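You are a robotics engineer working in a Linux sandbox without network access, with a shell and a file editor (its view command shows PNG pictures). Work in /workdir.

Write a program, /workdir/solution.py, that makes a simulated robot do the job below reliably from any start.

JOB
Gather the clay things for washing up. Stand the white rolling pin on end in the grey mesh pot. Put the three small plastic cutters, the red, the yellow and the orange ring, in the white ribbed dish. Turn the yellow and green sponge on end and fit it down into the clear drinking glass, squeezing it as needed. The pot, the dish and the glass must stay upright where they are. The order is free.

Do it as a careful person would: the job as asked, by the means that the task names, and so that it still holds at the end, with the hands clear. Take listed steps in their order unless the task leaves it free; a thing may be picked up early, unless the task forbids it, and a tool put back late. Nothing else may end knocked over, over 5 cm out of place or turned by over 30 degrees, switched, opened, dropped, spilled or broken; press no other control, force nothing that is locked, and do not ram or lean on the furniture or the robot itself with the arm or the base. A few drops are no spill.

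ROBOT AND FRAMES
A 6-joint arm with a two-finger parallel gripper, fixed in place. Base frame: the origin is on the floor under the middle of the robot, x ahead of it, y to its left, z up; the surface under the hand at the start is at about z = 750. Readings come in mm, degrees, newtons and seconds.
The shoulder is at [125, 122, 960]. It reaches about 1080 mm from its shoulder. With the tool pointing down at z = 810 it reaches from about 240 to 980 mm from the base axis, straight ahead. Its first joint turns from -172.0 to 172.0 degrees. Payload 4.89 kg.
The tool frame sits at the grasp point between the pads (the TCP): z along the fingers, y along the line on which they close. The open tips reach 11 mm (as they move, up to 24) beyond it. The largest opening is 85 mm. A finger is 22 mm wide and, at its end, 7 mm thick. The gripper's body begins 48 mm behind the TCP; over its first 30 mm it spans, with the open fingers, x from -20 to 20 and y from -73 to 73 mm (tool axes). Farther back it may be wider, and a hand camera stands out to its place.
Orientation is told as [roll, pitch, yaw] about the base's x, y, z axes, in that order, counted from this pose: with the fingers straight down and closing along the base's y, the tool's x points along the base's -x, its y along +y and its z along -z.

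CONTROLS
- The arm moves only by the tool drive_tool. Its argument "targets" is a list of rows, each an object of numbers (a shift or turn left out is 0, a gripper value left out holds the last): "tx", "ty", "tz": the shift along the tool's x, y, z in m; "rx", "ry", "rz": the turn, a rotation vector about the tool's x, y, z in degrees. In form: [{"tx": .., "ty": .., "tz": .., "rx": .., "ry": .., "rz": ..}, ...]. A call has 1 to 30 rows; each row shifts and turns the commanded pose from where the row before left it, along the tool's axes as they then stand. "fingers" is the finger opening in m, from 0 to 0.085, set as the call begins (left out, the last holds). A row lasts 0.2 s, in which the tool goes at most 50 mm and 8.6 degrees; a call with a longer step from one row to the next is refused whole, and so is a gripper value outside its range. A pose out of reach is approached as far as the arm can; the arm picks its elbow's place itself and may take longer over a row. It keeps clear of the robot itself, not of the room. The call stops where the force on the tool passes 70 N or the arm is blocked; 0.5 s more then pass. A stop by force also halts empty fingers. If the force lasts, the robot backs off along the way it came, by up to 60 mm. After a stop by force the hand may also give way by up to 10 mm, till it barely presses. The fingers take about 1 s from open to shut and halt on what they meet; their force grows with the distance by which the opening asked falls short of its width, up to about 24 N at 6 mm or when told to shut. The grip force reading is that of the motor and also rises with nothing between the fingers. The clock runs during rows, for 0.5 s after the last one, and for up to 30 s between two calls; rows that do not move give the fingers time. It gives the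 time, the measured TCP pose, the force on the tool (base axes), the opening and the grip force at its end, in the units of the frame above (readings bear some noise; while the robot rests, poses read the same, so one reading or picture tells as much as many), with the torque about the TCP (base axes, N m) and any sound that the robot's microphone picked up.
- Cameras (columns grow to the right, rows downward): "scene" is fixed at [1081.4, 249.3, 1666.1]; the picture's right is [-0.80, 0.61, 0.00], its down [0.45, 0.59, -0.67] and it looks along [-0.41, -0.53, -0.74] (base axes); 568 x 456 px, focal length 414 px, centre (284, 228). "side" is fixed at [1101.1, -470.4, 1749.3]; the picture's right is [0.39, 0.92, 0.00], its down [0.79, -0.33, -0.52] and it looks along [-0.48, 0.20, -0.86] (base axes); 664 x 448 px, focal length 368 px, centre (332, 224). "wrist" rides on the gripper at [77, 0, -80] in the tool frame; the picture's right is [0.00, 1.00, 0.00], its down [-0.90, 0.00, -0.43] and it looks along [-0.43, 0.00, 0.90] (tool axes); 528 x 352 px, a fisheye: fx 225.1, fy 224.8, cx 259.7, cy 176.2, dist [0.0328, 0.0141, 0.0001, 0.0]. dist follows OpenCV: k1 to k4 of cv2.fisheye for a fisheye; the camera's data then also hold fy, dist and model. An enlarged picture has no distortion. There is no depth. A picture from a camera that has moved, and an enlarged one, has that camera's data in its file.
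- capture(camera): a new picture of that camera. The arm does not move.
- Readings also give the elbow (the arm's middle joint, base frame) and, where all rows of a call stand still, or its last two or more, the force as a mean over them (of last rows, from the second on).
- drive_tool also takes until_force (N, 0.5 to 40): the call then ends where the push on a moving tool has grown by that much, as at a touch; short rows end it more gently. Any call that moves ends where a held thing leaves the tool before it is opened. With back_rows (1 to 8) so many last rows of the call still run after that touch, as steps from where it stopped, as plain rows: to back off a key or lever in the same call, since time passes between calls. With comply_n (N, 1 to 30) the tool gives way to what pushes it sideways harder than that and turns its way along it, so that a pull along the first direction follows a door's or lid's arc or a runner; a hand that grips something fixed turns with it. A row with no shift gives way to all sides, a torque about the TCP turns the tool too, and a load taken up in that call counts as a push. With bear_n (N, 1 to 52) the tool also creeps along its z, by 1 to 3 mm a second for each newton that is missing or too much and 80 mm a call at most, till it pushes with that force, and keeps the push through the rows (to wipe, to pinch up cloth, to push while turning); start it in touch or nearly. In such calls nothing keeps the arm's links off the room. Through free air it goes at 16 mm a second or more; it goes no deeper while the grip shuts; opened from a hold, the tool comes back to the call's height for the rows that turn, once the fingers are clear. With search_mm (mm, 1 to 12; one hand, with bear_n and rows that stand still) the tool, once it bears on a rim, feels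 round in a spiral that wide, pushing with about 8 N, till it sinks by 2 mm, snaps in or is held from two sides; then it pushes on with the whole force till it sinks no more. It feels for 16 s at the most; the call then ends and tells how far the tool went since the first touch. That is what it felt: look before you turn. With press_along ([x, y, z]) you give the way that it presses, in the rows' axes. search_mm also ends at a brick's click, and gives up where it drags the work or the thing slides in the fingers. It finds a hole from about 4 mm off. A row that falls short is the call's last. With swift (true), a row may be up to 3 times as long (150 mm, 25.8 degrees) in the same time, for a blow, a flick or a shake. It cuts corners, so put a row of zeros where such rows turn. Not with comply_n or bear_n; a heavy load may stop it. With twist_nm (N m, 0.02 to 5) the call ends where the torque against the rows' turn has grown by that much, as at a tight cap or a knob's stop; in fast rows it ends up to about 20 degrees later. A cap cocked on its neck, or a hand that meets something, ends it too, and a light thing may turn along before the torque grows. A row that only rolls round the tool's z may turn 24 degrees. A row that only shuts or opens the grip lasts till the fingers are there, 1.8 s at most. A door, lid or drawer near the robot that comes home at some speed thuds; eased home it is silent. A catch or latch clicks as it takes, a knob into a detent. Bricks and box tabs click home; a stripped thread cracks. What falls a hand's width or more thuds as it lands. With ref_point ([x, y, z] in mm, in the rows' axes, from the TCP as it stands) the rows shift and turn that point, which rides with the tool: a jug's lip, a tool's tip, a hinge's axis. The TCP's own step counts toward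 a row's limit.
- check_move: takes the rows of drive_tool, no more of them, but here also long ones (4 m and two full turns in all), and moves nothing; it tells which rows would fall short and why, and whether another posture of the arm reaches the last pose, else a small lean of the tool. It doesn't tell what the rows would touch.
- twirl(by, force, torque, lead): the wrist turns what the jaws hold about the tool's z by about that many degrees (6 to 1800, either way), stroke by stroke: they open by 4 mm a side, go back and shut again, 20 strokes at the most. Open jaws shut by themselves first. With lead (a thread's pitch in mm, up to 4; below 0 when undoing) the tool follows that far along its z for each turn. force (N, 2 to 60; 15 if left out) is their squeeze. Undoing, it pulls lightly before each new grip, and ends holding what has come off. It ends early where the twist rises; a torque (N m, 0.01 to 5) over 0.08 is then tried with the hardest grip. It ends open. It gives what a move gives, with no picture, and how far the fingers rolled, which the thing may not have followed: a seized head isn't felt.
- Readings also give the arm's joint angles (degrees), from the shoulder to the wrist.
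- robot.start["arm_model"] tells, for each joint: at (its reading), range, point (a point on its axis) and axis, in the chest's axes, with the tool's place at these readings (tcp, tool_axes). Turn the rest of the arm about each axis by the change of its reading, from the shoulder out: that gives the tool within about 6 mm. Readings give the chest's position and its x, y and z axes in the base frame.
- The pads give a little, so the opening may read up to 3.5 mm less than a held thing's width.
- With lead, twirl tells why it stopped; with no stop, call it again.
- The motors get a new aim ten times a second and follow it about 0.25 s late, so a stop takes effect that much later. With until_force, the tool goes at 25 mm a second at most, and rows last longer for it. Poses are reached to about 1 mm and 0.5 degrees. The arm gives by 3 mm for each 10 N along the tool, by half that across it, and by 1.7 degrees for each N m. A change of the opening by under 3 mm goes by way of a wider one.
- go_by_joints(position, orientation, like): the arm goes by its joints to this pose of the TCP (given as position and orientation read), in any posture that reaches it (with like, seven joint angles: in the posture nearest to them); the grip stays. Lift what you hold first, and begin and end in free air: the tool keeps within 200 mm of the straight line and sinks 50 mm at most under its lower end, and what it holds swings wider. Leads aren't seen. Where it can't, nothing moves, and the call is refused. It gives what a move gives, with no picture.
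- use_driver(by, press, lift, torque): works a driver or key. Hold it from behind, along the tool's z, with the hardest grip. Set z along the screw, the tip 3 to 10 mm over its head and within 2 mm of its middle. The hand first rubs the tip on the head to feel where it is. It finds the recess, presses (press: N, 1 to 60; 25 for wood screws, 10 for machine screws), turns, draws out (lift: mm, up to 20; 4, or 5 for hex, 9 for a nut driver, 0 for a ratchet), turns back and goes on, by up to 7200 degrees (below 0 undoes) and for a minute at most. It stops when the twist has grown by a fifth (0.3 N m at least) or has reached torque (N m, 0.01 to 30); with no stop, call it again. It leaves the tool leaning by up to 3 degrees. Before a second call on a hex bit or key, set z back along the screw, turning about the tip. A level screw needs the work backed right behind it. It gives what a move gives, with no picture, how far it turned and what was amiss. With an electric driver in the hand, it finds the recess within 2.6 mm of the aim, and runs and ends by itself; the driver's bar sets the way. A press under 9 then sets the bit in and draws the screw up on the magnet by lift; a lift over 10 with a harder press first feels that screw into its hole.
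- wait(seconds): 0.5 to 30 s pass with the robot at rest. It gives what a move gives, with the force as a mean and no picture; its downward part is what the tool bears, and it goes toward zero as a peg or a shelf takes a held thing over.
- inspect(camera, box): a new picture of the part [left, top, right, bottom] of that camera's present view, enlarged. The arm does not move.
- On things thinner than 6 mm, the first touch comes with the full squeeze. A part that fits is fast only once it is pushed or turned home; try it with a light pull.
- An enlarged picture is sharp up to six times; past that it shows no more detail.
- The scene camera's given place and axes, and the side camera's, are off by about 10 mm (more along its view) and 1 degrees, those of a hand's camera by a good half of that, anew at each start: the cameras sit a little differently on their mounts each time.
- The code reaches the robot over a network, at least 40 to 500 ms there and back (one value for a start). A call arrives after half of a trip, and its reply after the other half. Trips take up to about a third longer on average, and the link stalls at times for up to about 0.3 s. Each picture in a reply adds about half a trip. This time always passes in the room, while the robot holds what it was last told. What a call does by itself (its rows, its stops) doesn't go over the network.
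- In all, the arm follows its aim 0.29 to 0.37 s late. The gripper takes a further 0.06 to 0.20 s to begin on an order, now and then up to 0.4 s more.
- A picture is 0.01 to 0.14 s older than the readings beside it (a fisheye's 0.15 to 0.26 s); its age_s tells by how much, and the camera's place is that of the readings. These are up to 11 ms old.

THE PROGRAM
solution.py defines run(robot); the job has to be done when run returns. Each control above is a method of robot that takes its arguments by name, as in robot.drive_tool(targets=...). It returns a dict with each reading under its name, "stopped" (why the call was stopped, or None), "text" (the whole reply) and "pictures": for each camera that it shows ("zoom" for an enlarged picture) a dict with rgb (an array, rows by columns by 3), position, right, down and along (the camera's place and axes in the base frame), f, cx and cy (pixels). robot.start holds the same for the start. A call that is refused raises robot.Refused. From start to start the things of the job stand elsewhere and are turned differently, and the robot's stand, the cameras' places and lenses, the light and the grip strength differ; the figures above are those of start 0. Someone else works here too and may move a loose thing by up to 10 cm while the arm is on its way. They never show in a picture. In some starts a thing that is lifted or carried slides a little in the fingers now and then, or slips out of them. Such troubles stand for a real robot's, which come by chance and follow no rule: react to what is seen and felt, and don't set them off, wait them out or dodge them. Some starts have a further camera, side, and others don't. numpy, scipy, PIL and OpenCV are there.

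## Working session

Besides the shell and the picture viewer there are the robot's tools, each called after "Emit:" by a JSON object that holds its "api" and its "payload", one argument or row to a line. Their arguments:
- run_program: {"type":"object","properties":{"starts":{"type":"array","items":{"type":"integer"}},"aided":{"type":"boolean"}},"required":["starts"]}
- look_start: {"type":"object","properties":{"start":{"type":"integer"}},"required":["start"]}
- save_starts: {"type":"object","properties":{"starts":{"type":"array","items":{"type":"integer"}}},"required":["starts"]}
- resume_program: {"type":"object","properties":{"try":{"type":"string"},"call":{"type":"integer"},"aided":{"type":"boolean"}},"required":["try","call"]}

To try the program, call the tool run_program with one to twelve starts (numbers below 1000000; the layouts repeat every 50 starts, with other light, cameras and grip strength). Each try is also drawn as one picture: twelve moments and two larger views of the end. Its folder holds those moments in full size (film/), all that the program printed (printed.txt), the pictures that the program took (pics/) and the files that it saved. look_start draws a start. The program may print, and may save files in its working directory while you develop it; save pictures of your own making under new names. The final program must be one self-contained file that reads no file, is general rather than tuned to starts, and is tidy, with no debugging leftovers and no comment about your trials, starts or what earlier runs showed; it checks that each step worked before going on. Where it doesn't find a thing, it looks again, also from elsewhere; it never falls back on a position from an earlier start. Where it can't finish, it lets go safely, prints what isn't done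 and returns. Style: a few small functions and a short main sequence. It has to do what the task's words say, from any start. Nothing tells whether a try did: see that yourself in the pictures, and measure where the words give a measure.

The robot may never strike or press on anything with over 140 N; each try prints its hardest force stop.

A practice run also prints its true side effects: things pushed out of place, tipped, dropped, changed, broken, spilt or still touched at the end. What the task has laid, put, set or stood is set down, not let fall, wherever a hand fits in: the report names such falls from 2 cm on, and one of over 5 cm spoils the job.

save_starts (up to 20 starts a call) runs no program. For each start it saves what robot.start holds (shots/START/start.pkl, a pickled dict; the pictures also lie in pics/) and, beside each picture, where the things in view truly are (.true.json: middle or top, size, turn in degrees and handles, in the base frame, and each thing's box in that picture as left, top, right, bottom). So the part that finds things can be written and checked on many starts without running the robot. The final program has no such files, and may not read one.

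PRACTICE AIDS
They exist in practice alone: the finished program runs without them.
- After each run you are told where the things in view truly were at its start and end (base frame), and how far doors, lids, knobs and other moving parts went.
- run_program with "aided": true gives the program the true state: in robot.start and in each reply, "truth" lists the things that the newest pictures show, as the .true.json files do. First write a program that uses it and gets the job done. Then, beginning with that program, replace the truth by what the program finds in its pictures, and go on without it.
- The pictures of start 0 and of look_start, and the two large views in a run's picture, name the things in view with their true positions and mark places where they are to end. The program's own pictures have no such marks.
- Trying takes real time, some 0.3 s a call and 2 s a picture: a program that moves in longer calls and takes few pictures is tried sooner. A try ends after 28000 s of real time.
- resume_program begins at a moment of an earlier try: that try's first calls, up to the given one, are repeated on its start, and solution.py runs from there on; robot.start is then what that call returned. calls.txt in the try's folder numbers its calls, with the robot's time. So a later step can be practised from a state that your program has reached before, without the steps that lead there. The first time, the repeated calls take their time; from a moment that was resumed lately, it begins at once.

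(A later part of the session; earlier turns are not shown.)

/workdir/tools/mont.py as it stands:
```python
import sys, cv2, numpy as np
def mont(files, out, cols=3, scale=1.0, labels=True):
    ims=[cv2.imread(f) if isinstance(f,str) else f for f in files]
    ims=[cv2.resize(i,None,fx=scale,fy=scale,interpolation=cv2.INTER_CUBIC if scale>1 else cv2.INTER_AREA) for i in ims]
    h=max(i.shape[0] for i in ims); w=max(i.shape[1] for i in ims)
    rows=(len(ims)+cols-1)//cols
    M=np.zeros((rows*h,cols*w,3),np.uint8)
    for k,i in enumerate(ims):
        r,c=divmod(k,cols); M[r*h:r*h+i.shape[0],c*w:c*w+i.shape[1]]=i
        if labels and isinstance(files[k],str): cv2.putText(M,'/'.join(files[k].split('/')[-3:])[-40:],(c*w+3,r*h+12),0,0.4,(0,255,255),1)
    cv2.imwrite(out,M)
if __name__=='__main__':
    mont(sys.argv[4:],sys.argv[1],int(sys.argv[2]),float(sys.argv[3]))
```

View /workdir/scratch/m.png

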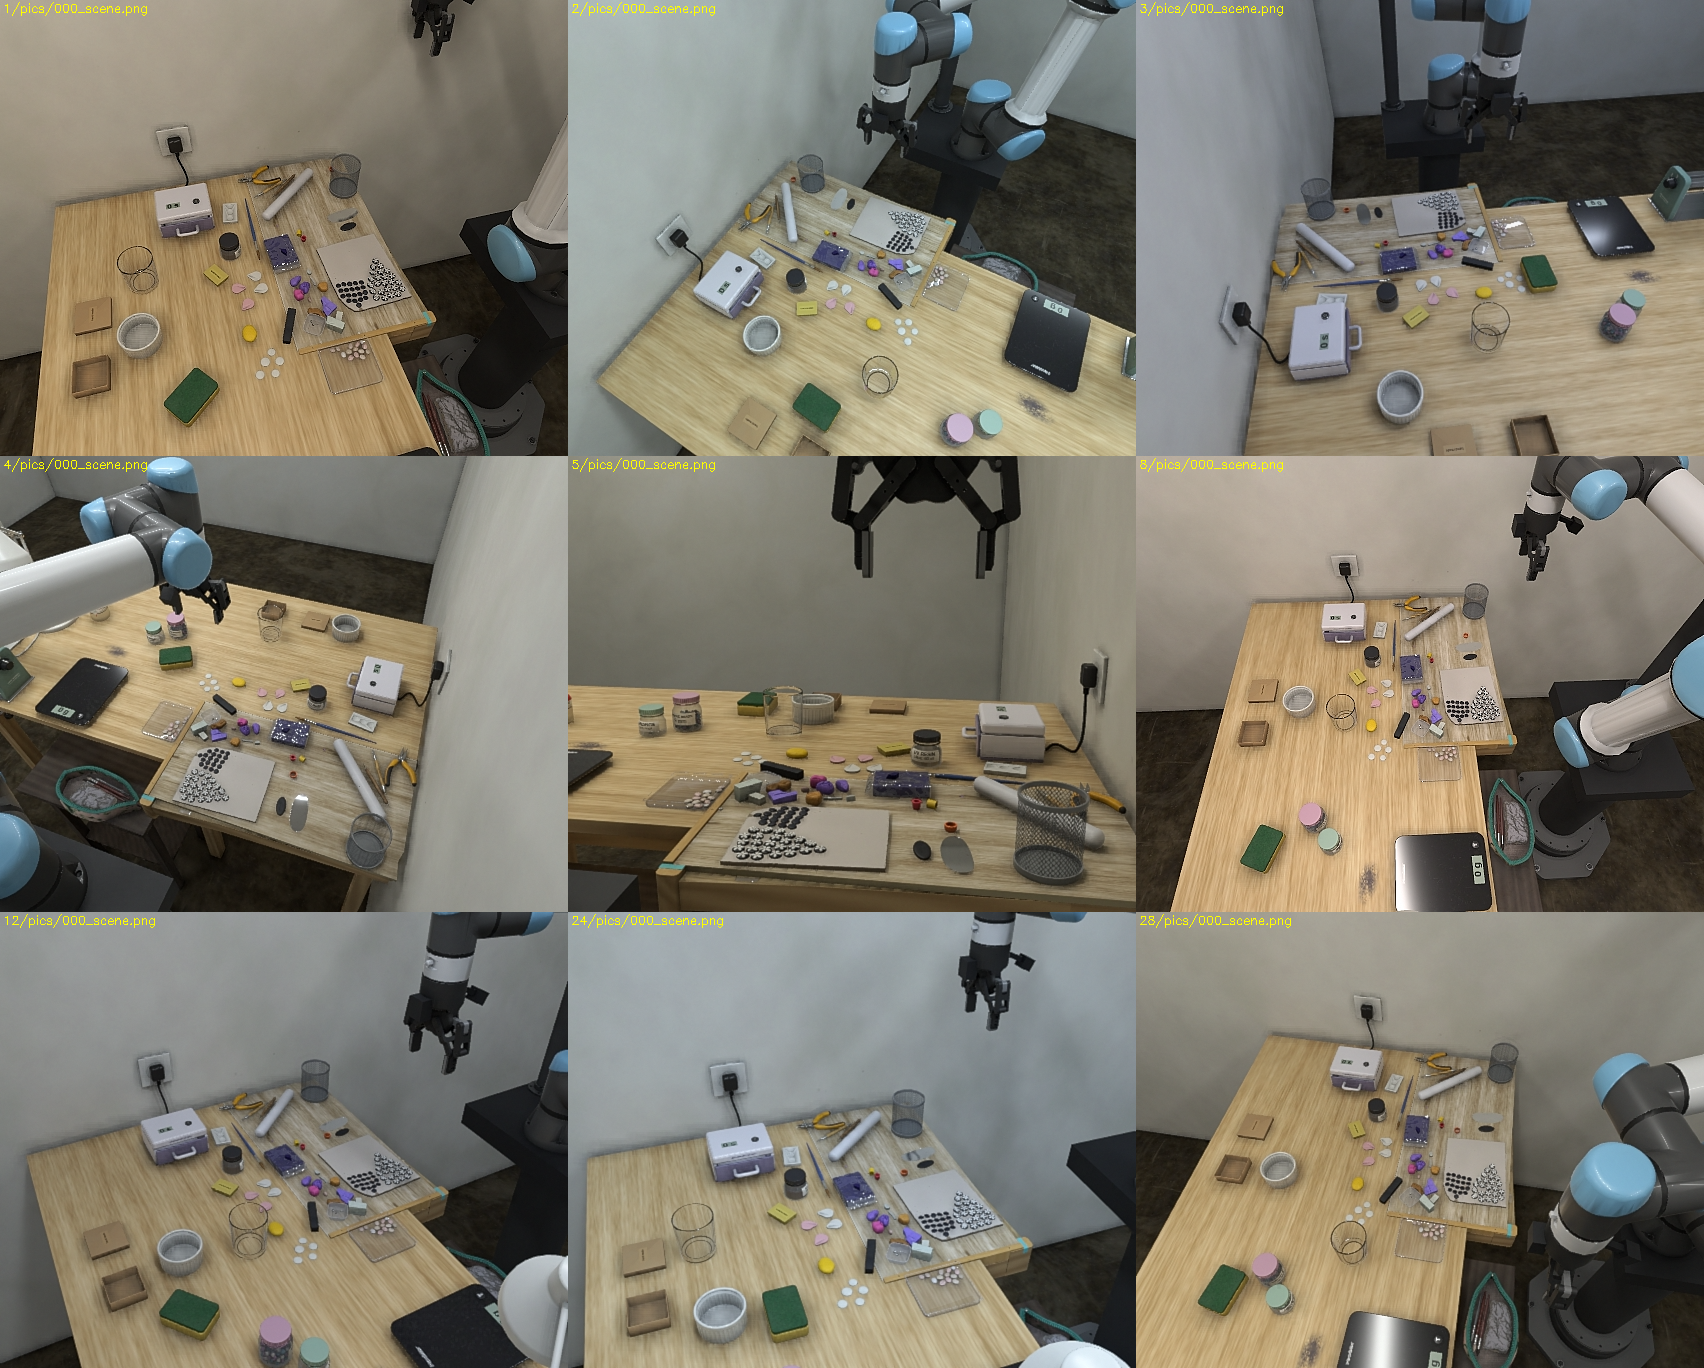

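View /workdir/scratch/m2.png

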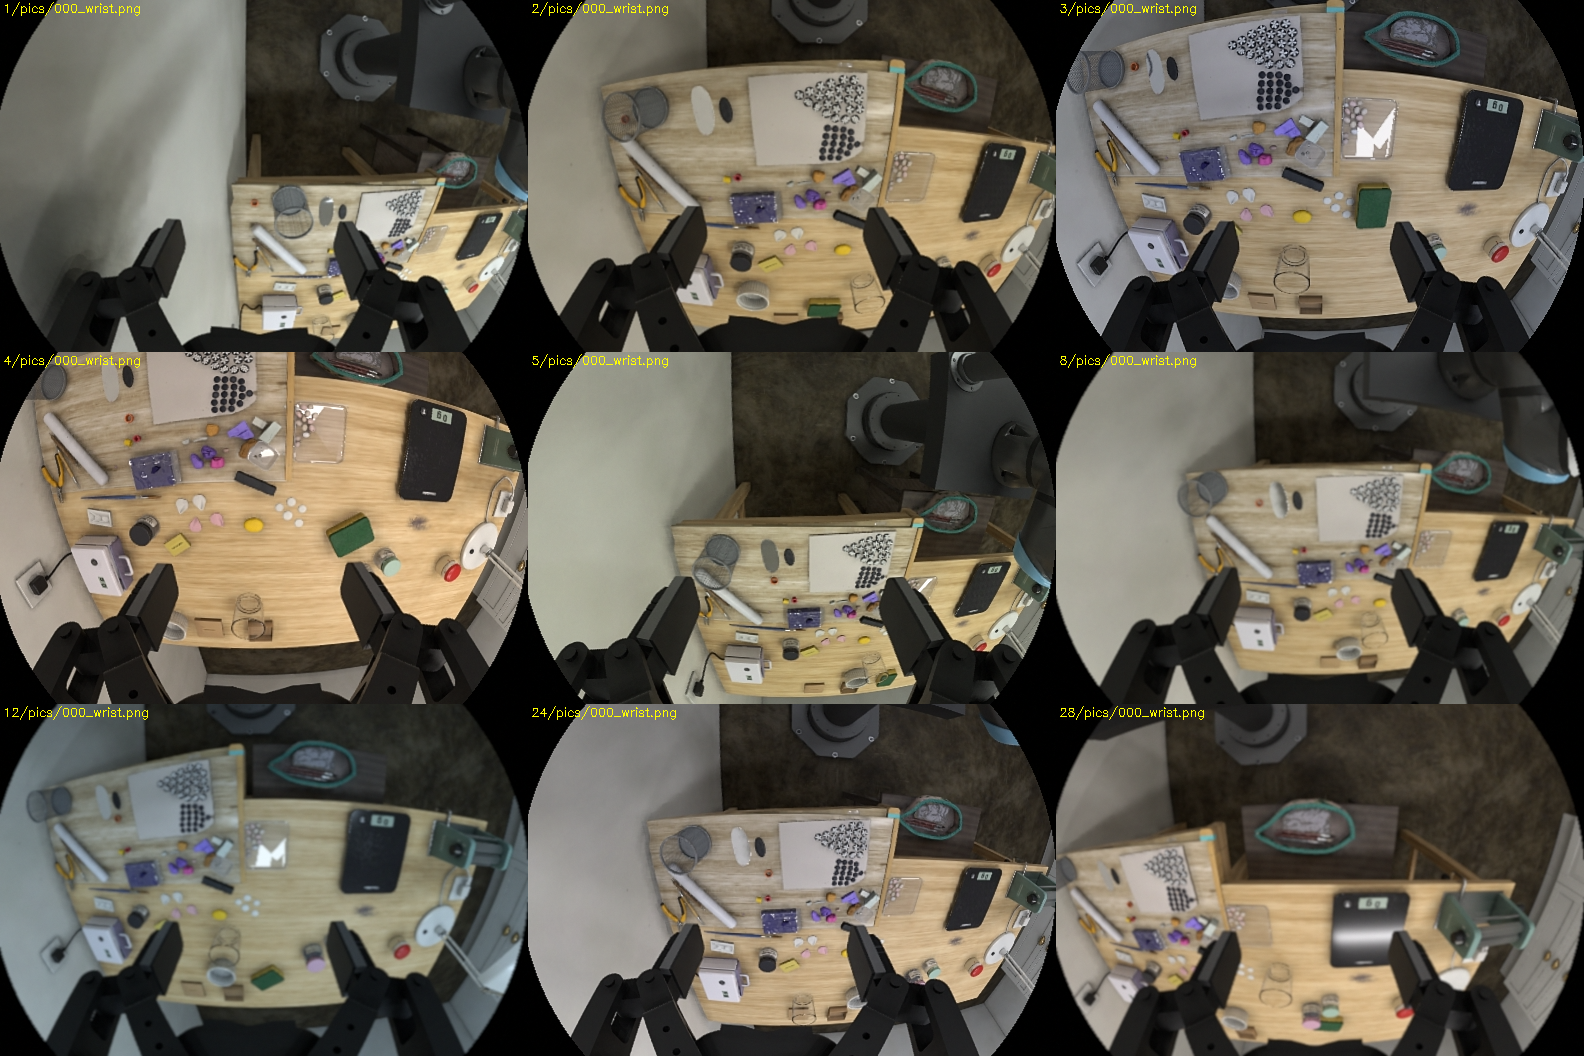

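```bash
cd /workdir; cat > solution.py <<'E'
import numpy as np, pickle, time, os
from scipy.spatial.transform import Rotation as Rot
R0=np.diag([-1.,1,-1])
def rot_of(o): return Rot.from_euler('xyz',o,degrees=True).as_matrix()@R0
def rows_to(p0,Ra,p1,Rb,step=45,turn=8):
    rv=Rot.from_matrix(Ra.T@Rb).as_rotvec()
    n=int(max(1,np.ceil(np.linalg.norm(p1-p0)/step),np.ceil(np.degrees(np.linalg.norm(rv))/turn)))
    rows=[];R=Ra
    for i in range(n):
        t=R.T@(p1-p0)/n/1000; r=np.degrees(rv)/n
        rows.append(dict(tx=t[0],ty=t[1],tz=t[2],rx=r[0],ry=r[1],rz=r[2]))
        R=R@Rot.from_rotvec(rv/n).as_matrix()
    return rows
def run(robot):
    print(os.getcwd(), os.listdir('.'), os.cpu_count())
    s=robot.start
    T={t['name']:t for t in s['truth']}
    print(T.keys())
    def go(p,R,**k):
        nonlocal s
        t=time.time()
        s=robot.drive_tool(targets=rows_to(np.array(s['position']),rot_of(s['orientation']),np.array(p,float),R),**k)
        print('go',p,time.time()-t,s['text'],list(s['pictures']))
    def zoom(c,box):
        t=time.time()
        r=robot.inspect(camera=c,box=box)
        print(time.time()-t,r['text'],{k:{a:(b.shape if a=='rgb' else b) for a,b in p.items()} for k,p in r['pictures'].items()})
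    zoom('scene',[290,130,390,240])
    zoom('scene',[260,330,390,445])
    go([480,-430,930],R0)
    r=robot.capture(camera='wrist'); print(r.keys(),r['text'])
    zoom('wrist',[130,20,390,240])
    go([480,-310,830],R0)
    r=robot.capture(camera='wrist')
    zoom('wrist',[180,70,340,230])
    go([600,-200,950],R0)
    go([800,0,950],R0)
    r=robot.capture(camera='wrist')
    zoom('wrist',[130,70,390,280])
    go([880,-300,920],R0)
    r=robot.capture(camera='wrist')
    zoom('wrist',[180,150,340,300])
    r=robot.check_move(targets=[dict(tx=-0.3)]); print(r)
E
```

```text
(no output)
```

Emit:
{"api": "run_program", "payload": {
  "starts": [0],
  "aided": true
}}

```text
start 0: the program ran to its end; ended at 18 s after 16 calls; force stops 0; side effects: none; picture: runs/003_start0/film.png
truly, at the start (base frame, mm): rolling pin middle [469.0, -459.0, 764.0], turned 41.0 degrees; tool pot middle [304.0, -512.0, 799.0], turned 10.0 degrees; red dot cutter middle [474.0, -293.0, 756.0], turned -90.0 degrees; sorting dish middle [993.0, -324.0, 773.0], turned -70.0 degrees; yellow dot cutter middle [481.0, -316.0, 756.0], turned -105.0 degrees; orange ring cutter middle [430.0, -331.0, 755.0], turned 100.0 degrees; sponge middle [803.0, 84.0, 766.0]; rinse glass middle [850.0, -57.0, 796.0], turned 122.0 degrees; pink clay lump middle [533.0, -132.0, 759.0]; tan clay lump middle [507.0, -76.0, 757.0]; crumpled violet clay lump middle [514.0, -148.0, 758.0]; large white clay block middle [477.0, -32.0, 762.0]; small clear tub middle [521.0, -45.0, 758.0], turned -125.0 degrees; black clay bar middle [576.0, -60.0, 758.0]; purple clay slab middle [476.0, -88.0, 755.0]; ochre clay lump middle [471.0, -139.0, 758.0]
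truly, at the end (base frame, mm): rolling pin middle [469.0, -459.0, 764.0], turned 41.0 degrees; tool pot middle [304.0, -512.0, 799.0], turned 10.0 degrees; sorting dish middle [993.0, -324.0, 773.0], turned -70.0 degrees; sponge middle [803.0, 84.0, 766.0]; rinse glass middle [850.0, -57.0, 796.0], turned 122.0 degrees; UV lamp start key middle [725.0, -435.0, 824.0], slid to -0.0 (shut 0.0, open 2.0); gift box lid middle [1000.0, -200.0, 756.0], turned -90.0 degrees; UV lamp drawer middle [760.0, -424.0, 768.0], slid to 0.0 (shut 0.0, open 85.0); UV curing lamp middle [760.0, -450.0, 786.0], turned 180.0 degrees; lid of the box for ear hooks middle [712.0, -238.0, 759.0], turned -58.0 degrees; resin jar lid middle [665.0, -300.0, 801.0], turned -98.0 degrees; resin jar middle [665.0, -300.0, 776.0], turned -98.0 degrees; pink baked pendant middle [663.0, -190.0, 752.0], turned 80.0 degrees; UV curing lamp plug middle [750.0, -590.0, 900.0], turned 180.0 degrees; UV curing lamp cord middle [755.0, -555.0, 786.0]; white cabochon mould middle [642.0, -435.0, 754.0], turned -99.0 degrees
truly, parts that move: pliers handle turns from 0 (shut) to 14 (open) degrees: -0 at the start, -0 to -0 on the way, -0 at the end; UV lamp start key slides from 0 (shut) to 2 (open) mm: -0 at the start, -0 to -0 on the way, -0 at the end; UV lamp drawer slides from 0 (shut) to 85 (open) mm: 0 at the start, 0 to 0 on the way, 0 at the end
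truth': [{'name': 'rolling pin', 'centre': [469.0, -459.0, 764.0], 'size': [225.0, 28.0, 28.0], 'yaw': 41.0, 'tilt': 0, 'foot_top_z': [750.0, 778.0]}, {'name': 'tool pot', 'centre': [304.0, -512.0, 799.0], 'size': [80.0, 80.0, 98.0], 'yaw': 10.0, 'tilt': 0, 'foot_top_z': [750.0, 848.0]}, {'name': 'sorting dish', 'centre': [993.0, -324.0, 773.0], 'size': [90.0, 88.0, 46.0], 'yaw': -70.0, 'tilt': 0, 'foot_top_z': [750.0, 796.0]}, {'name': 'sponge', 'centre': [803.0, 84.0, 766.0], 'corners': [[846.0, 116.0, 753.0], [790.0, 136.0, 767.0], [760.0, 52.0, 779.0], [816.0, 32.0, 767.0]], 'top_z': 782.0}, {'name': 'rinse glass', 'centre': [850.0, -57.0, 796.0], 'size': [80.0, 78.0, 92.0], 'yaw': 122.0, 'tilt': 0, 'foot_top_z': [750.0, 842.0]}, {'name': 'UV lamp start key', 'centre': [725.0, -435.0, 824.0], 'handles': [[725.0, -435.0, 825.0]], 'moves': 'slides', 'axis': [0.0, 0.0, -1.0], 'now': -0.0, 'shut_open': [0.0, 2.0]}, {'name': 'gift box lid', 'centre': [1000.0, -200.0, 756.0], 'size': [79.0, 79.0, 12.0], 'yaw': -90.0, 'tilt': 0, 'foot_top_z': [750.0, 762.0]}, {'name': 'UV lamp drawer', 'centre': [760.0, -424.0, 768.0], 'handles': [[760.0, -367.0, 780.0]], 'moves': 'slides', 'axis': [0.0, 1.0, 0.0], 'now': 0.0, 'shut_open': [0.0, 85.0]}, {'name': 'UV curing lamp', 'centre': [760.0, -450.0, 786.0], 'size': [140.0, 110.0, 72.0], 'yaw': 180.0, 'tilt': 0, 'foot_top_z': [750.0, 822.0]}, {'name': 'lid of the box for ear hooks', 'centre': [712.0, -238.0, 759.0], 'size': [53.0, 37.0, 6.0], 'yaw': -58.0, 'tilt': 0, 'foot_top_z': [756.0, 762.0]}, {'name': 'resin jar lid', 'centre': [665.0, -300.0, 801.0], 'size': [48.0, 48.0, 11.0], 'yaw': -98.0, 'tilt': 0, 'foot_top_z': [795.0, 806.0]}, {'name': 'resin jar', 'centre': [665.0, -300.0, 776.0], 'size': [54.0, 54.0, 53.0], 'yaw': -98.0,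 'tilt': 0, 'foot_top_z': [750.0, 803.0]}, {'name': 'pink baked pendant', 'centre': [663.0, -190.0, 752.0], 'size': [32.0, 38.0, 4.0], 'yaw': 80.0, 'tilt': 0, 'foot_top_z': [750.0, 754.0]}, {'name': 'UV curing lamp plug', 'centre': [750.0, -590.0, 900.0], 'size': [36.0, 40.0, 43.0], 'yaw': 180.0, 'tilt': 90, 'foot_top_z': [880.0, 920.0]}, {'name': 'UV curing lamp cord', 'centre': [755.0, -555.0, 786.0], 'corners': [[783.0, -533.0, 756.0], [751.0, -507.0, 769.0], [739.0, -577.0, 792.0], [752.0, -579.0, 864.0]], 'top_z': 870.0}, {'name': 'white cabochon mould', 'centre': [642.0, -435.0, 754.0], 'size': [70.0, 40.0, 9.0], 'yaw': -99.0, 'tilt': 0, 'foot_top_z': [750.0, 759.0]}], 'pictures': {}}
```

```bash
cd /workdir; ls -R runs/003_start0 | head -60; cat runs/003_start0/calls.txt | cut -c1-250; cut -c1-600 runs/003_start0/printed.txt
```

```text
runs/003_start0:
calls.txt
film
film.png
pics
printed.txt
solution.py

runs/003_start0/film:
00_0s.png
01_0s.png
02_7s.png
03_7s.png
04_7s.png
05_13s.png
06_13s.png
07_18s.png
08_18s.png
09_18s.png
10_18s.png
11_18s.png

runs/003_start0/pics:
000_scene.json
000_scene.png
000_side.json
000_side.png
000_wrist.json
000_wrist.png
001_zoom.json
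001_zoom.png
002_zoom.json
002_zoom.png
004_wrist.json
004_wrist.png
005_zoom.json
005_zoom.png
008_wrist.json
008_wrist.png
009_zoom.json
009_zoom.png
013_wrist.json
013_wrist.png
014_zoom.json
014_zoom.png
016_wrist.json
016_wrist.png
017_zoom.json
017_zoom.png
1 0.3 s inspect
2 0.9 s inspect
3 4.0 s drive_tool
4 4.4 s capture
5 4.9 s inspect
6 7.0 s drive_tool
7 7.4 s capture
8 8.0 s inspect
9 10.3 s drive_tool
10 12.8 s drive_tool
11 13.2 s capture
12 13.8 s inspect
13 16.7 s drive_tool
14 17.2 s capture
15 17.7 s inspect
16 18.3 s check_move
/workdir/runs/003_start0 ['.link', 'solution.py', 'printed.txt', 'pics'] 2
dict_keys(['rolling pin', 'tool pot', 'red dot cutter', 'sorting dish', 'yellow dot cutter', 'orange ring cutter', 'sponge', 'rinse glass', 'pink clay lump', 'tan clay lump', 'crumpled violet clay lump', 'large white clay block', 'small clear tub', 'black clay bar', 'purple clay slab', 'ochre clay lump'])
1.261439323425293 4.15 times; it has an f, cx and cy of its own {'zoom': {'position': array([1081.4,  249.3, 1666.1]), 'right': array([-0.796 ,  0.6054,  0.    ]), 'down': array([ 0.45  ,  0.5916, -0.669 ]), 'along': array([-0.405 , -0.5325, -0.7433]), 'f': 1716.4, 'cx': 51.9, 'cy': 406.3, 'age_s': 0.016, 'rgb': (456, 568, 3)}}
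1.0971617698669434 3.97 times; it has an f, cx and cy of its own {'zoom': {'position': array([1081.4,  249.3, 1666.1]), 'right': array([-0.796 ,  0.6054,  0.    ]), 'down': array([ 0.45  ,  0.5916, -0.669 ]), 'along': array([-0.405 , -0.5325, -0.7433]), 'f': 1641.7, 'cx': 121.4, 'cy': -404.5, 'age_s': 0.025, 'rgb': (456, 568, 3)}}
go [480, -430, 930] 2.5775818824768066 clock: 4.0
position: [480.5, -428.3, 932.2]
orientation: [0.1, 0.0, 0.0]
ft_force: [0.5, 0.4, -0.5]
ft_torque: [0.03, 0.03, 0.03]
finger_gap: 85.4
finger_force: 0.0
joint angles: [-58.5, 19.3, 0.0, 99.1, 118.4, 90.0, -58.4]
elbow: [140.2, -114.0, 1359.9]
joints allow a turn about the tool's z of: [230.0, -110.0]
chest position: [-0.0, 0.2, 960.0]
chest axes: [[1.0, -0.0001, 0.0], [0.0001, 1.0, 0.0], [0.0, 0.0, 1.0]] []
dict_keys(['stopped', 'text', 'taken', 'truth', 'pictures']) taken
1.490624189376831 1.53 times; it has an f, cx and cy of its own {'zoom': {'position': array([ 403.1, -428.3, 1012. ]), 'right': array([-9.e-04,  1.e+00, -4.e-04]), 'down': array([0.9028, 0.001 , 0.4301]), 'along': array([ 4.301e-01,  1.000e-04, -9.028e-01]), 'f': 345.3, 'cx': 263.1, 'cy': 366.8, 'age_s': 0.226, 'rgb': (528, 528, 3)}}
go [480, -310, 830] 1.8973262310028076 clock: 7.0
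position: [477.9, -312.1, 831.4]
orientation: [-0.1, 0.0, 0.0]
ft_force: [0.2, -0.1, 0.2]
ft_torque: [-0.02, 0.03, -0.01]
finger_gap: 85.4
finger_force: 0.0
joint angles: [-51.6, 19.0, 0.0, 118.4, 137.5, 90.1, -51.6]
elbow: [152.3, -103.6, 1361.4]
joints allow a turn about the tool's z of: [220.0, -120.0]
chest position: [-0.0, 0.2, 960.0]
chest axes: [[1.0, 0.0, 0.0], [0.0, 1.0, 0.0], [0.0, 0.0, 1.0]] []
1.3589112758636475 2.95 times; it has an f, cx and cy of its own {'zoom': {'position': array([ 400.3, -312.3,  911.3]), 'right': array([-9.e-04,  1.e+00, -5.e-04]), 'down': array([0.9029, 0.001 , 0.4299]), 'along': array([ 4.299e-01, -1.000e-04, -9.029e-01]), 'f': 665.1, 'cx': 262.8, 'cy': 355.2, 'age_s': 0.244, 'rgb': (528, 528, 3)}}
go [600, -200, 950] 2.0404574871063232 clock: 10.3
position: [596.9, -197.8, 945.6]
orientation: [-0.1, 0.1, 0.0]
ft_force: [0.2, -0.3, -0.4]
ft_torque: [-0.04, 0.02, 0.01]
finger_gap: 85.4
finger_force: 0.0
joint angles: [-33.7, 15.0, 0.0, 102.9, 117.8, 90.2, -33.7]
elbow: [156.6, -56.5, 1372.1]
joints allow a turn about the tool's z of: [200.0, -140.0]
chest position: [-0.0, 0.3, 960.0]
chest axes: [[1.0, 0.0001, 0.0], [-0.0001, 1.0, 0.0], [0.0, 0.0, 1.0]] []
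go [800, 0, 950] 2.2517478466033936 clock: 12.8
position: [803.2, -0.0, 949.9]
orientation: [-0.1, 0.2, 0.0]
ft_force: [-0.4, -0.4, 0.2]
ft_torque: [-0.03, 0.0, -0.04]
finger_gap: 85.4
finger_force: 0.1
joint angles: [-10.4, 36.8, 0.0, 69.2, 105.9, 90.1, -10.3]
elbow: [312.2, -39.3, 1301.3]
joints allow a turn about the tool's z of: [180.0, -160.0]
chest position: [0.1, 0.3, 960.0]
chest axes: [[1.0, 0.0001, 0.0], [-0.0001, 1.0, 0.0], [0.0, 0.0, 1.0]] []
1.3802847862243652 1.69 times; it has an f, cx and cy of its own {'zoom': {'position': array([ 7.2590e+02, -2.0000e-01,  1.0297e+03]), 'right': array([-6.e-04,  1.e+00, -4.e-04]), 'down': array([9.028e-01, 8.000e-04, 4.301e-01]), 'along': array([ 4.301e-01, -1.000e-04, -9.028e-01]), 'f': 380.7, 'cx': 263.1, 'cy': 266.6, 'age_s': 0.228, 'rgb': (528, 528, 3)}}
go [880, -300, 920] 2.7313477993011475 clock: 16.7
position: [879.9, -305.2, 918.1]
orientation: [0.0, -0.3, 0.0]
ft_force: [0.9, -0.3, 0.2]
ft_torque: [0.02, 0.03, 0.0]
finger_gap: 85.4
finger_force: 0.0
joint angles: [-29.2, 61.0, 0.0, 30.0, 91.2, 89.9, -29.3]
elbow: [388.7, -174.6, 1166.2]
joints allow a turn about the tool's z of: [200.0, -140.0]
chest position: [-0.0, 0.2, 960.0]
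chest axes: [[1.0, -0.0002, 0.0], [0.0002, 1.0, 0.0], [0.0, 0.0, 1.0]] []
1.2412512302398682 2.87 times; it has an f, cx and cy of its own {'zoom': {'position': array([ 802.5, -305. ,  998.1]), 'right': array([-0.002 ,  1.    , -0.0016]), 'down': array([0.9004, 0.0025, 0.4349]), 'along': array([ 4.349e-01, -5.000e-04, -9.004e-01]), 'f': 647.0, 'cx': 262.6, 'cy': 98.6, 'age_s': 0.229, 'rgb': (528, 528, 3)}}
{'stopped': None, 'text': 'would fall short: row 1 (row 1: joint 3 at its end (1 is at the shoulder); short by 270.0 mm and 0.0 degrees; no clear posture reaches the last pose from here)', 'would fall short': 'row 1 (row 1: joint 3 at its end (1 is at the shoulder); short by 270.0 mm and 0.0 degrees; no clear posture reaches the last pose from here)', 'truth': [{'name': 'rolling pin', 'centre': [469.0, -459.0, 764.0], 'size': [225.0, 28.0, 28.0], 'yaw': 41.0, 'tilt': 0, 'foot_top_z': [750.0, 778.0]}, {'name': 'tool pot', 'centre': [304.0, -512.0, 799.0], 'size': [80.0, 80.0, 98.0], 'yaw': 10.0
```

```bash
cd /workdir; python3 tools/mont.py scratch/m.png 3 1 runs/003_start0/pics/{001,002,005,009,014,017}_zoom.png runs/003_start0/pics/{004,008,013}_wrist.png
```

```text
(no output)
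```

View /workdir/scratch/m.png

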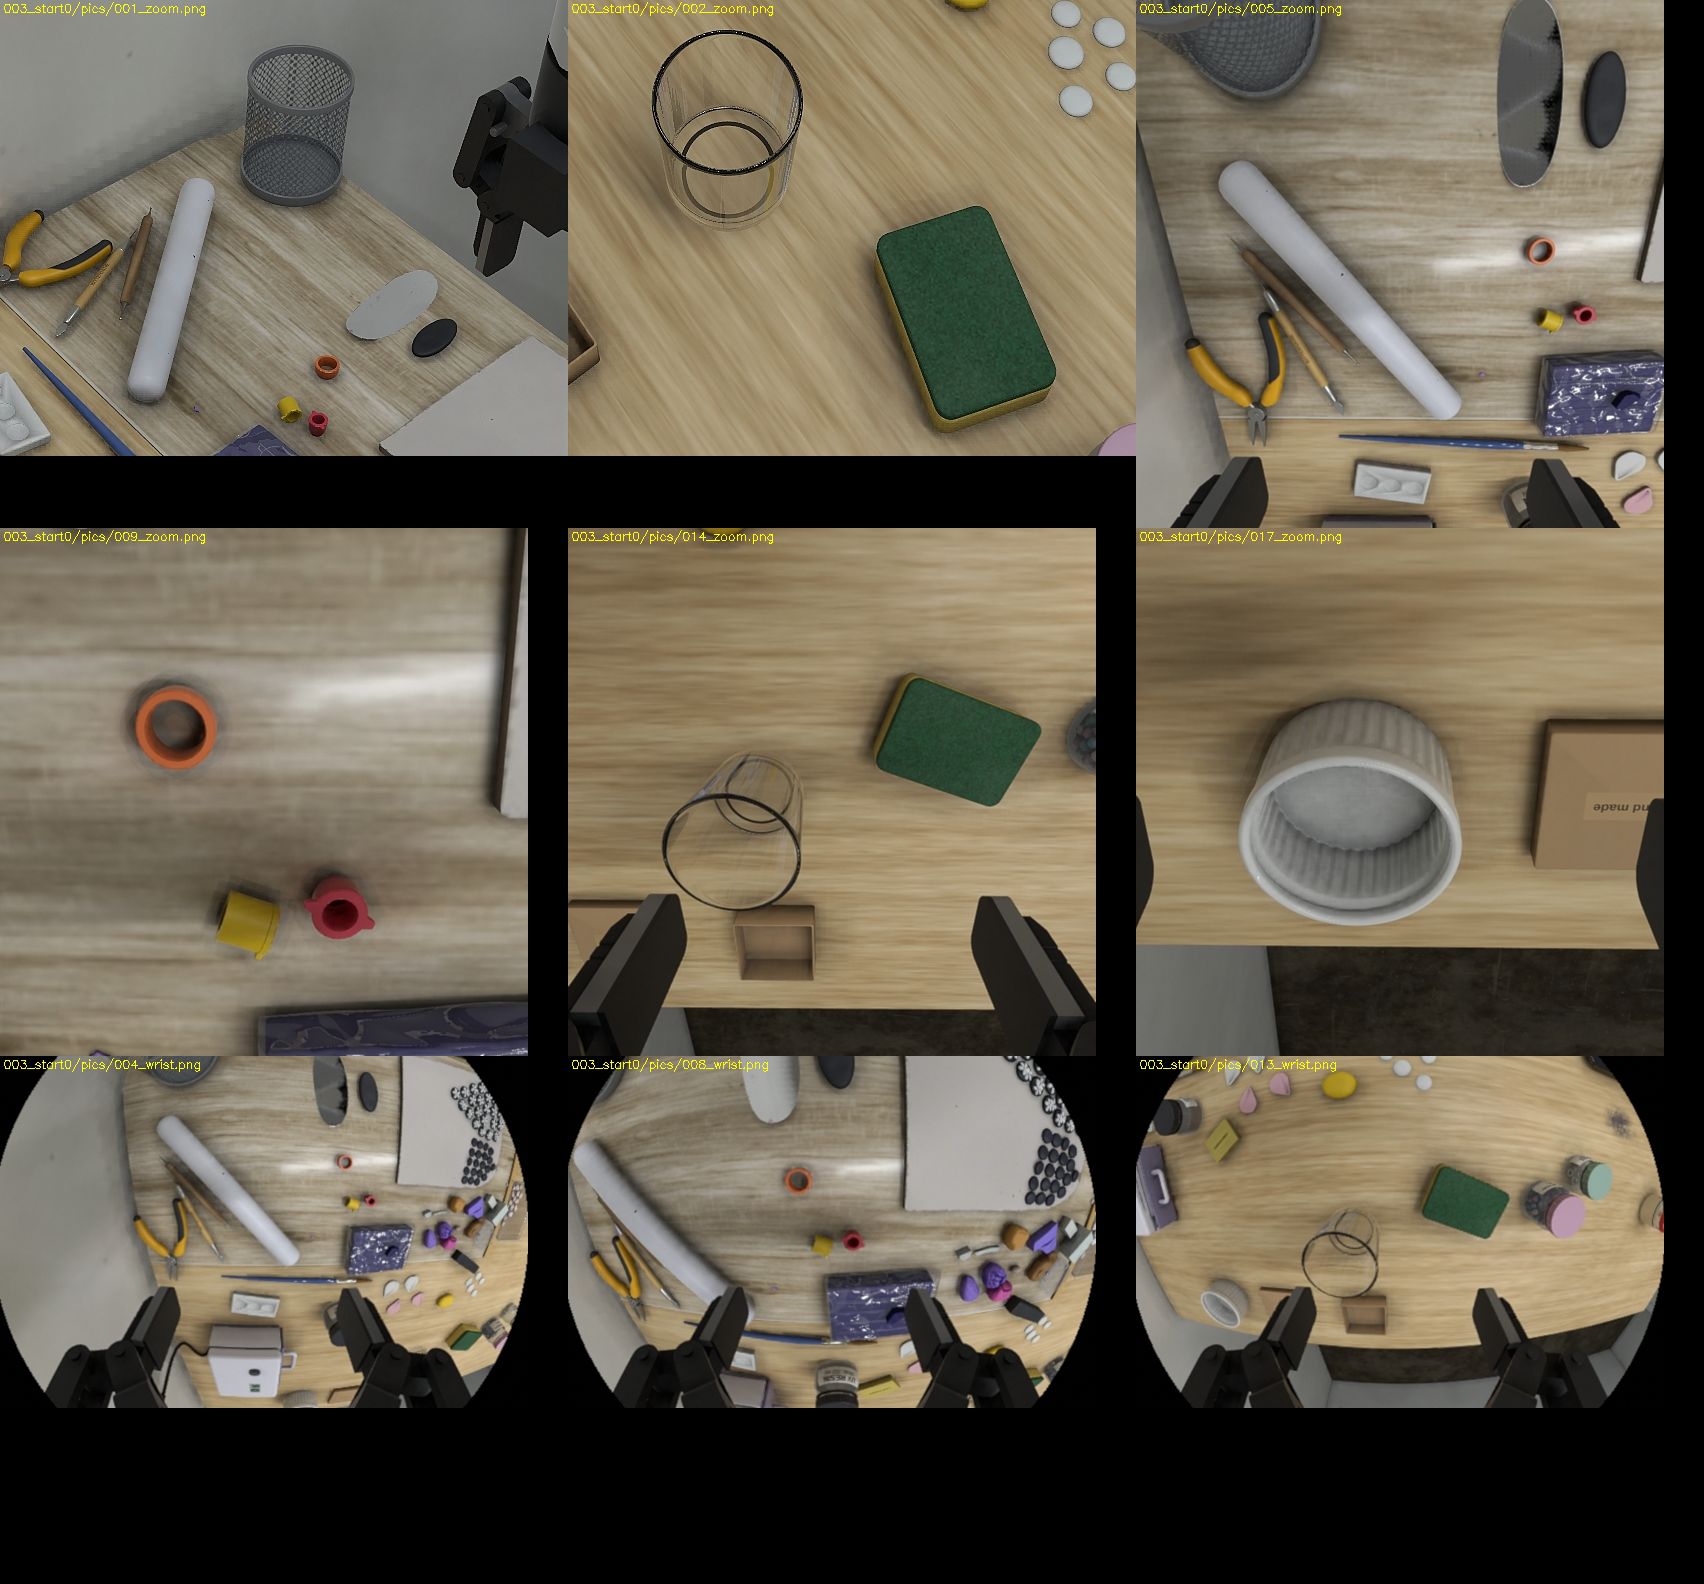

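```bash
cd /workdir; cat > solution.py <<'E'
import numpy as np, pickle, time, os
from scipy.spatial.transform import Rotation as Rot
R0=np.diag([-1.,1,-1])
def rot_of(o): return Rot.from_euler('xyz',o,degrees=True).as_matrix()@R0
def rows_to(p0,Ra,p1,Rb,step=45,turn=8):
    rv=Rot.from_matrix(Ra.T@Rb).as_rotvec()
    n=int(max(1,np.ceil(np.linalg.norm(p1-p0)/step),np.ceil(np.degrees(np.linalg.norm(rv))/turn)))
    rows=[];R=Ra
    for i in range(n):
        t=R.T@(p1-p0)/n/1000; r=np.degrees(rv)/n
        rows.append(dict(tx=t[0],ty=t[1],tz=t[2],rx=r[0],ry=r[1],rz=r[2]))
        R=R@Rot.from_rotvec(rv/n).as_matrix()
    return rows
def run(robot):
    s=robot.start
    def show(tag): print(tag,s['clock'],s['position'],s['orientation'],s['ft_force'],s['stopped'],s['finger_gap'],s['finger_force'])
    def go(p,R,pad=0,step=45,**k):
        nonlocal s
        s=robot.drive_tool(targets=rows_to(np.array(s['position']),rot_of(s['orientation']),np.array(p,float),R,step)+[{}]*pad,**k)
        show(f'go {p} pad {pad}')
    def raw(rows,**k):
        nonlocal s
        s=robot.drive_tool(targets=rows,**k); show(f'raw {rows} {k}')
    go([480,-330,930],R0)
    s=robot.wait(seconds=1); show('wait')
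    raw([{'tx':0}])
    raw([{'tx':0}]*3)
    go([480,-330,930],R0)
    go([480,-330,930],R0)
    go([700,-100,930],R0,3)
    go([700,-100,930],R0)
    go([700,-100,930],R0)
    for i in range(4): raw([{'tx':0.001}])
    for i in range(4): raw([{'tz':0.002}])
    for i in range(3): raw([{'tz':-0.01}])
    go([500,-200,1000],R0,0,15)
    go([500,-200,1000],rot_of([0,-45,0]),0)
    go([500,-200,1000],rot_of([0,-45,0]),0)
    go([500,-200,1000],rot_of([20,-45,30]),0)
    print(s['text'])
    go([500,-200,1000],rot_of([20,-45,30]),0)
    raw([{}],fingers=0.03)
    raw([{}],fingers=0.0)
    raw([{}],fingers=0.02)
    go([850,-200,900],R0)
    go([850,-200,800],R0)
    go([850,-200,740],R0,step=4,until_force=3)
    print(s['text'])
    s=robot.wait(seconds=1); show('wait')
    raw([{'tz':-0.01}])
    raw([{'tz':-0.01}],fingers=0.0)
    go([850,-200,740],R0,step=2,until_force=3)
    raw([{'tz':-0.02}],fingers=0.04)
    go([850,-200,740],R0,step=2,until_force=3)
    raw([{'tz':-0.02}],fingers=0.085)
    go([850,-200,740],R0,step=2,until_force=3)
    raw([{'tz':-0.04}])
E
```

```text
(no output)
```

Emit:
{"api": "run_program", "payload": {
  "starts": [0]
}}

```text
start 0: the program ran to its end; ended at 78 s after 40 calls; force stops 0; side effects: none; picture: runs/004_start0/film.png
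truly, at the start (base frame, mm): rolling pin middle [469.0, -459.0, 764.0], turned 41.0 degrees; tool pot middle [304.0, -512.0, 799.0], turned 10.0 degrees; red dot cutter middle [474.0, -293.0, 756.0], turned -90.0 degrees; sorting dish middle [993.0, -324.0, 773.0], turned -70.0 degrees; yellow dot cutter middle [481.0, -316.0, 756.0], turned -105.0 degrees; orange ring cutter middle [430.0, -331.0, 755.0], turned 100.0 degrees; sponge middle [803.0, 84.0, 766.0]; rinse glass middle [850.0, -57.0, 796.0], turned 122.0 degrees; pink clay lump middle [533.0, -132.0, 759.0]; tan clay lump middle [507.0, -76.0, 757.0]; crumpled violet clay lump middle [514.0, -148.0, 758.0]; large white clay block middle [477.0, -32.0, 762.0]; small clear tub middle [521.0, -45.0, 758.0], turned -125.0 degrees; black clay bar middle [576.0, -60.0, 758.0]; purple clay slab middle [476.0, -88.0, 755.0]; ochre clay lump middle [471.0, -139.0, 758.0]
truly, at the end (base frame, mm): rolling pin middle [469.0, -459.0, 764.0], turned 41.0 degrees; tool pot middle [304.0, -512.0, 799.0], turned 10.0 degrees; sorting dish middle [993.0, -324.0, 773.0], turned -70.0 degrees; sponge middle [803.0, 84.0, 766.0]; rinse glass middle [850.0, -57.0, 796.0], turned 122.0 degrees; lid of the box for ear hooks middle [712.0, -238.0, 759.0], turned -58.0 degrees; empty box for ear hooks middle [712.0, -238.0, 755.0], turned -58.0 degrees; gift box lid middle [1000.0, -200.0, 756.0], turned -90.0 degrees; pink baked pendant middle [663.0, -190.0, 752.0], turned 80.0 degrees; resin jar lid middle [665.0, -300.0, 801.0], turned -98.0 degrees; pink baked pendant middle [657.0, -139.0, 752.0], turned -50.0 degrees; resin jar middle [665.0, -300.0, 776.0], turned -98.0 degrees; gift box middle [1000.0, -50.0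, 763.0], turned -90.0 degrees; yellow clay lump middle [665.0, -65.0, 757.0]; white baked pendant middle [624.0, -216.0, 752.0], turned -110.0 degrees; UV lamp drawer middle [760.0, -424.0, 768.0], slid to 0.0 (shut 0.0, open 85.0)
truly, parts that move: UV lamp drawer slides from 0 (shut) to 85 (open) mm: 0 at the start, 0 to 0 on the way, 0 at the end
None 0.0 19.6
raw [{}] {'fingers': 0.02} 46.5 [499.8, -200.0, 999.2] [20.1, -45.1, 29.9] [0.4, 0.2, -0.3] None 20.0 0.0
go [850, -200, 900] pad 0 50.3 [852.0, -201.3, 897.1] [0.2, 0.1, 0.1] [-0.5, 0.1, -0.2] None 20.0 0.0
go [850, -200, 800] pad 0 52.9 [847.1, -201.1, 803.5] [-0.2, 0.4, 0.1] [0.2, -0.3, -0.7] None 20.0 0.1
go [850, -200, 740] pad 0 55.7 [851.1, -198.7, 774.1] [-0.1, 0.4, 0.1] [1.2, 0.2, 1.0] stopped in row 9: the force on the tool changed by as much as was asked; the commanded pose now lies on the row's line, as far along as the tool got 20.0 0.1
clock: 55.7
position: [851.1, -198.7, 774.1]
orientation: [-0.1, 0.4, 0.1]
ft_force: [1.2, 0.2, 1.0]
ft_torque: [0.02, 0.0, 0.02]
finger_gap: 20.0
finger_force: 0.1
joint angles: [-23.5, 56.8, 0.0, 59.9, 116.4, 90.3, -23.6]
elbow: [387.0, -133.2, 1192.9]
joints allow a turn about the tool's z of: [190.0, -150.0]
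chest position: [-0.0, 0.2, 960.0]
chest axes: [[1.0, 0.0, 0.0], [0.0, 1.0, 0.0], [0.0, 0.0, 1.0]]
stopped in row 9: the force on the tool changed by as much as was asked; the commanded pose now lies on the row's line, as far along as the tool got
wait 57.6 [851.1, -198.7, 774.1] [-0.2, 0.4, 0.1] [0.1, 0.5, -0.6] None 20.0 0.0
raw [{'tz': -0.01}] {} 58.9 [851.5, -198.0, 783.5] [-0.2, 0.4, 0.1] [-1.0, -0.6, 0.1] None 20.0 0.1
raw [{'tz': -0.01}] {'fingers': 0.0} 60.9 [850.1, -198.0, 793.2] [-0.1, -0.1, 0.1] [-0.1, 0.5, 0.9] None 0.0 19.2
go [850, -200, 740] pad 0 64.5 [850.5, -199.3, 773.7] [-0.1, -0.1, 0.1] [0.6, -0.1, 0.3] stopped in row 13: the force on the tool changed by as much as was asked; the commanded pose now lies on the row's line, as far along as the tool got 0.0 19.4
raw [{'tz': -0.02}] {'fingers': 0.04} 66.4 [849.3, -198.9, 793.3] [-0.1, -0.1, 0.1] [-0.2, 0.7, 1.1] None 39.9 0.2
go [850, -200, 740] pad 0 69.9 [849.9, -199.5, 772.5] [-0.1, 0.0, 0.1] [0.4, 0.2, 0.2] stopped in row 13: the force on the tool changed by as much as was asked; the commanded pose now lies on the row's line, as far along as the tool got 39.9 0.3
raw [{'tz': -0.02}] {'fingers': 0.085} 71.9 [849.5, -200.3, 791.8] [-0.1, -0.1, 0.1] [-0.1, -1.2, 1.0] None 85.1 0.0
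go [850, -200, 740] pad 0 76.5 [849.3, -200.4, 760.6] [0.0, -0.1, 0.2] [0.0, -0.8, 2.0] stopped in row 19: the force on the tool changed by as much as was asked; the commanded pose now lies on the row's line, as far along as the tool got 85.1 0.4
raw [{'tz': -0.04}] {} 77.8 [849.6, -201.2, 800.5] [-0.1, -0.1, 0.1] [-0.5, 0.2, 0.1] None 85.1 0.0
```

```bash
cd /workdir; head -52 runs/004_start0/printed.txt | cut -c1-200
```

```text
go [480, -330, 930] pad 0 2.4 [479.8, -330.7, 930.5] [0.1, 0.0, 0.0] [0.5, 0.2, -0.7] None 85.4 0.0
wait 4.3 [479.9, -330.4, 930.4] [0.0, 0.0, 0.0] [0.0, 0.2, 0.2] None 85.4 0.0
raw [{'tx': 0}] {} 5.5 [479.9, -330.4, 930.4] [0.0, 0.0, 0.0] [-0.2, 0.2, -0.6] None 85.4 0.0
raw [{'tx': 0}, {'tx': 0}, {'tx': 0}] {} 7.2 [479.9, -330.4, 930.4] [0.0, 0.0, 0.0] [-1.0, -0.5, 0.0] None 85.4 0.1
go [480, -330, 930] pad 0 8.5 [480.3, -330.0, 929.4] [0.0, 0.0, 0.0] [0.2, -0.1, 0.5] None 85.4 0.0
go [480, -330, 930] pad 0 9.8 [480.1, -330.2, 929.5] [0.0, 0.0, 0.0] [0.2, 0.2, -0.2] None 85.4 0.0
go [700, -100, 930] pad 3 13.1 [696.9, -99.6, 931.1] [0.0, 0.0, 0.0] [-0.4, 0.1, -0.1] None 85.4 0.0
go [700, -100, 930] pad 0 14.4 [701.4, -100.4, 930.5] [0.0, 0.0, 0.0] [0.8, -0.3, 0.2] None 85.4 0.0
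go [700, -100, 930] pad 0 15.7 [700.6, -99.8, 930.4] [0.0, 0.0, 0.0] [-0.2, -0.2, 0.5] None 85.4 0.1
raw [{'tx': 0.001}] {} 17.0 [699.5, -99.3, 930.4] [0.0, 0.0, 0.0] [0.5, 0.2, 0.1] None 85.4 0.1
raw [{'tx': 0.001}] {} 18.3 [698.3, -99.5, 930.4] [0.0, 0.0, 0.0] [-0.3, -0.9, 0.5] None 85.4 0.0
raw [{'tx': 0.001}] {} 19.5 [697.6, -98.9, 929.4] [0.0, 0.0, 0.0] [-0.1, -0.5, 0.0] None 85.4 0.0
raw [{'tx': 0.001}] {} 20.8 [697.6, -98.9, 929.4] [0.0, 0.0, 0.0] [-0.3, -0.1, -0.5] None 85.4 0.0
raw [{'tz': 0.002}] {} 22.1 [697.6, -98.8, 927.1] [0.0, 0.0, 0.0] [1.2, 1.0, 0.1] None 85.4 0.1
raw [{'tz': 0.002}] {} 23.3 [697.3, -98.9, 925.8] [0.0, 0.0, 0.0] [0.0, 0.2, 0.7] None 85.4 0.1
raw [{'tz': 0.002}] {} 24.6 [697.3, -98.6, 923.7] [0.0, 0.0, 0.0] [-0.1, -0.1, 0.4] None 85.4 0.0
raw [{'tz': 0.002}] {} 25.9 [697.4, -99.0, 922.0] [0.0, 0.0, 0.0] [-0.1, 0.7, -0.4] None 85.4 0.1
raw [{'tz': -0.01}] {} 27.2 [696.7, -99.5, 931.0] [0.0, 0.0, 0.0] [-0.6, 0.1, 0.2] None 85.4 0.0
raw [{'tz': -0.01}] {} 28.5 [696.7, -99.4, 941.8] [0.0, 0.0, 0.0] [0.3, 0.8, 0.3] None 85.4 0.1
raw [{'tz': -0.01}] {} 29.8 [696.8, -99.3, 951.8] [0.0, 0.0, 0.0] [0.6, -0.1, 0.1] None 85.4 0.1
go [500, -200, 1000] pad 0 34.1 [500.6, -199.8, 998.8] [0.0, -0.1, 0.0] [-0.1, -0.2, 0.2] None 85.4 0.1
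go [500, -200, 1000] pad 0 36.4 [500.7, -200.4, 1000.9] [0.0, -44.8, -0.2] [-0.9, 0.5, 0.0] None 85.4 0.1
go [500, -200, 1000] pad 0 37.6 [499.8, -199.5, 999.7] [-0.2, -45.1, 0.4] [1.0, 0.1, 0.8] None 85.4 0.0
go [500, -200, 1000] pad 0 39.9 [498.8, -199.9, 999.6] [20.0, -45.1, 29.9] [0.6, 0.3, -0.4] None 85.4 0.0
clock: 39.9
position: [498.8, -199.9, 999.6]
orientation: [20.0, -45.1, 29.9]
ft_force: [0.6, 0.3, -0.4]
ft_torque: [-0.02, 0.03, -0.03]
finger_gap: 85.4
finger_force: 0.0
joint angles: [-61.9, 4.4, 0.0, 112.2, 88.0, 49.1, -111.0]
elbow: [78.6, -24.8, 1383.0]
joints allow a turn about the tool's z of: [280.0, -60.0]
chest position: [-0.0, 0.2, 960.0]
chest axes: [[1.0, 0.0, 0.0], [0.0, 1.0, 0.0], [0.0, 0.0, 1.0]]
go [500, -200, 1000] pad 0 41.2 [500.2, -199.9, 999.2] [20.1, -45.1, 29.9] [-0.1, -0.1, 0.0] None 85.4 0.0
raw [{}] {'fingers': 0.03} 43.1 [499.8, -200.0, 999.2] [20.1, -45.1, 29.9] [-0.7, 0.4, -0.2] None 29.4 0.1
raw [{}] {'fingers': 0.0} 44.8 [499.8, -200.0, 999.2] [20.1, -45.1, 29.9] [-0.5, 0.3, -0.4] None 0.0 19.6
raw [{}] {'fingers': 0.02} 46.5 [499.8, -200.0, 999.2] [20.1, -45.1, 29.9] [0.4, 0.2, -0.3] None 20.0 0.0
go [850, -200, 900] pad 0 50.3 [852.0, -201.3, 897.1] [0.2, 0.1, 0.1] [-0.5, 0.1, -0.2] None 20.0 0.0
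go [850, -200, 800] pad 0 52.9 [847.1, -201.1, 803.5] [-0.2, 0.4, 0.1] [0.2, -0.3, -0.7] None 20.0 0.1
go [850, -200, 740] pad 0 55.7 [851.1, -198.7, 774.1] [-0.1, 0.4, 0.1] [1.2, 0.2, 1.0] stopped in row 9: the force on the tool changed by as much as was asked; the commanded pose now lies on the row's
clock: 55.7
position: [851.1, -198.7, 774.1]
orientation: [-0.1, 0.4, 0.1]
ft_force: [1.2, 0.2, 1.0]
ft_torque: [0.02, 0.0, 0.02]
finger_gap: 20.0
finger_force: 0.1
joint angles: [-23.5, 56.8, 0.0, 59.9, 116.4, 90.3, -23.6]
elbow: [387.0, -133.2, 1192.9]
```

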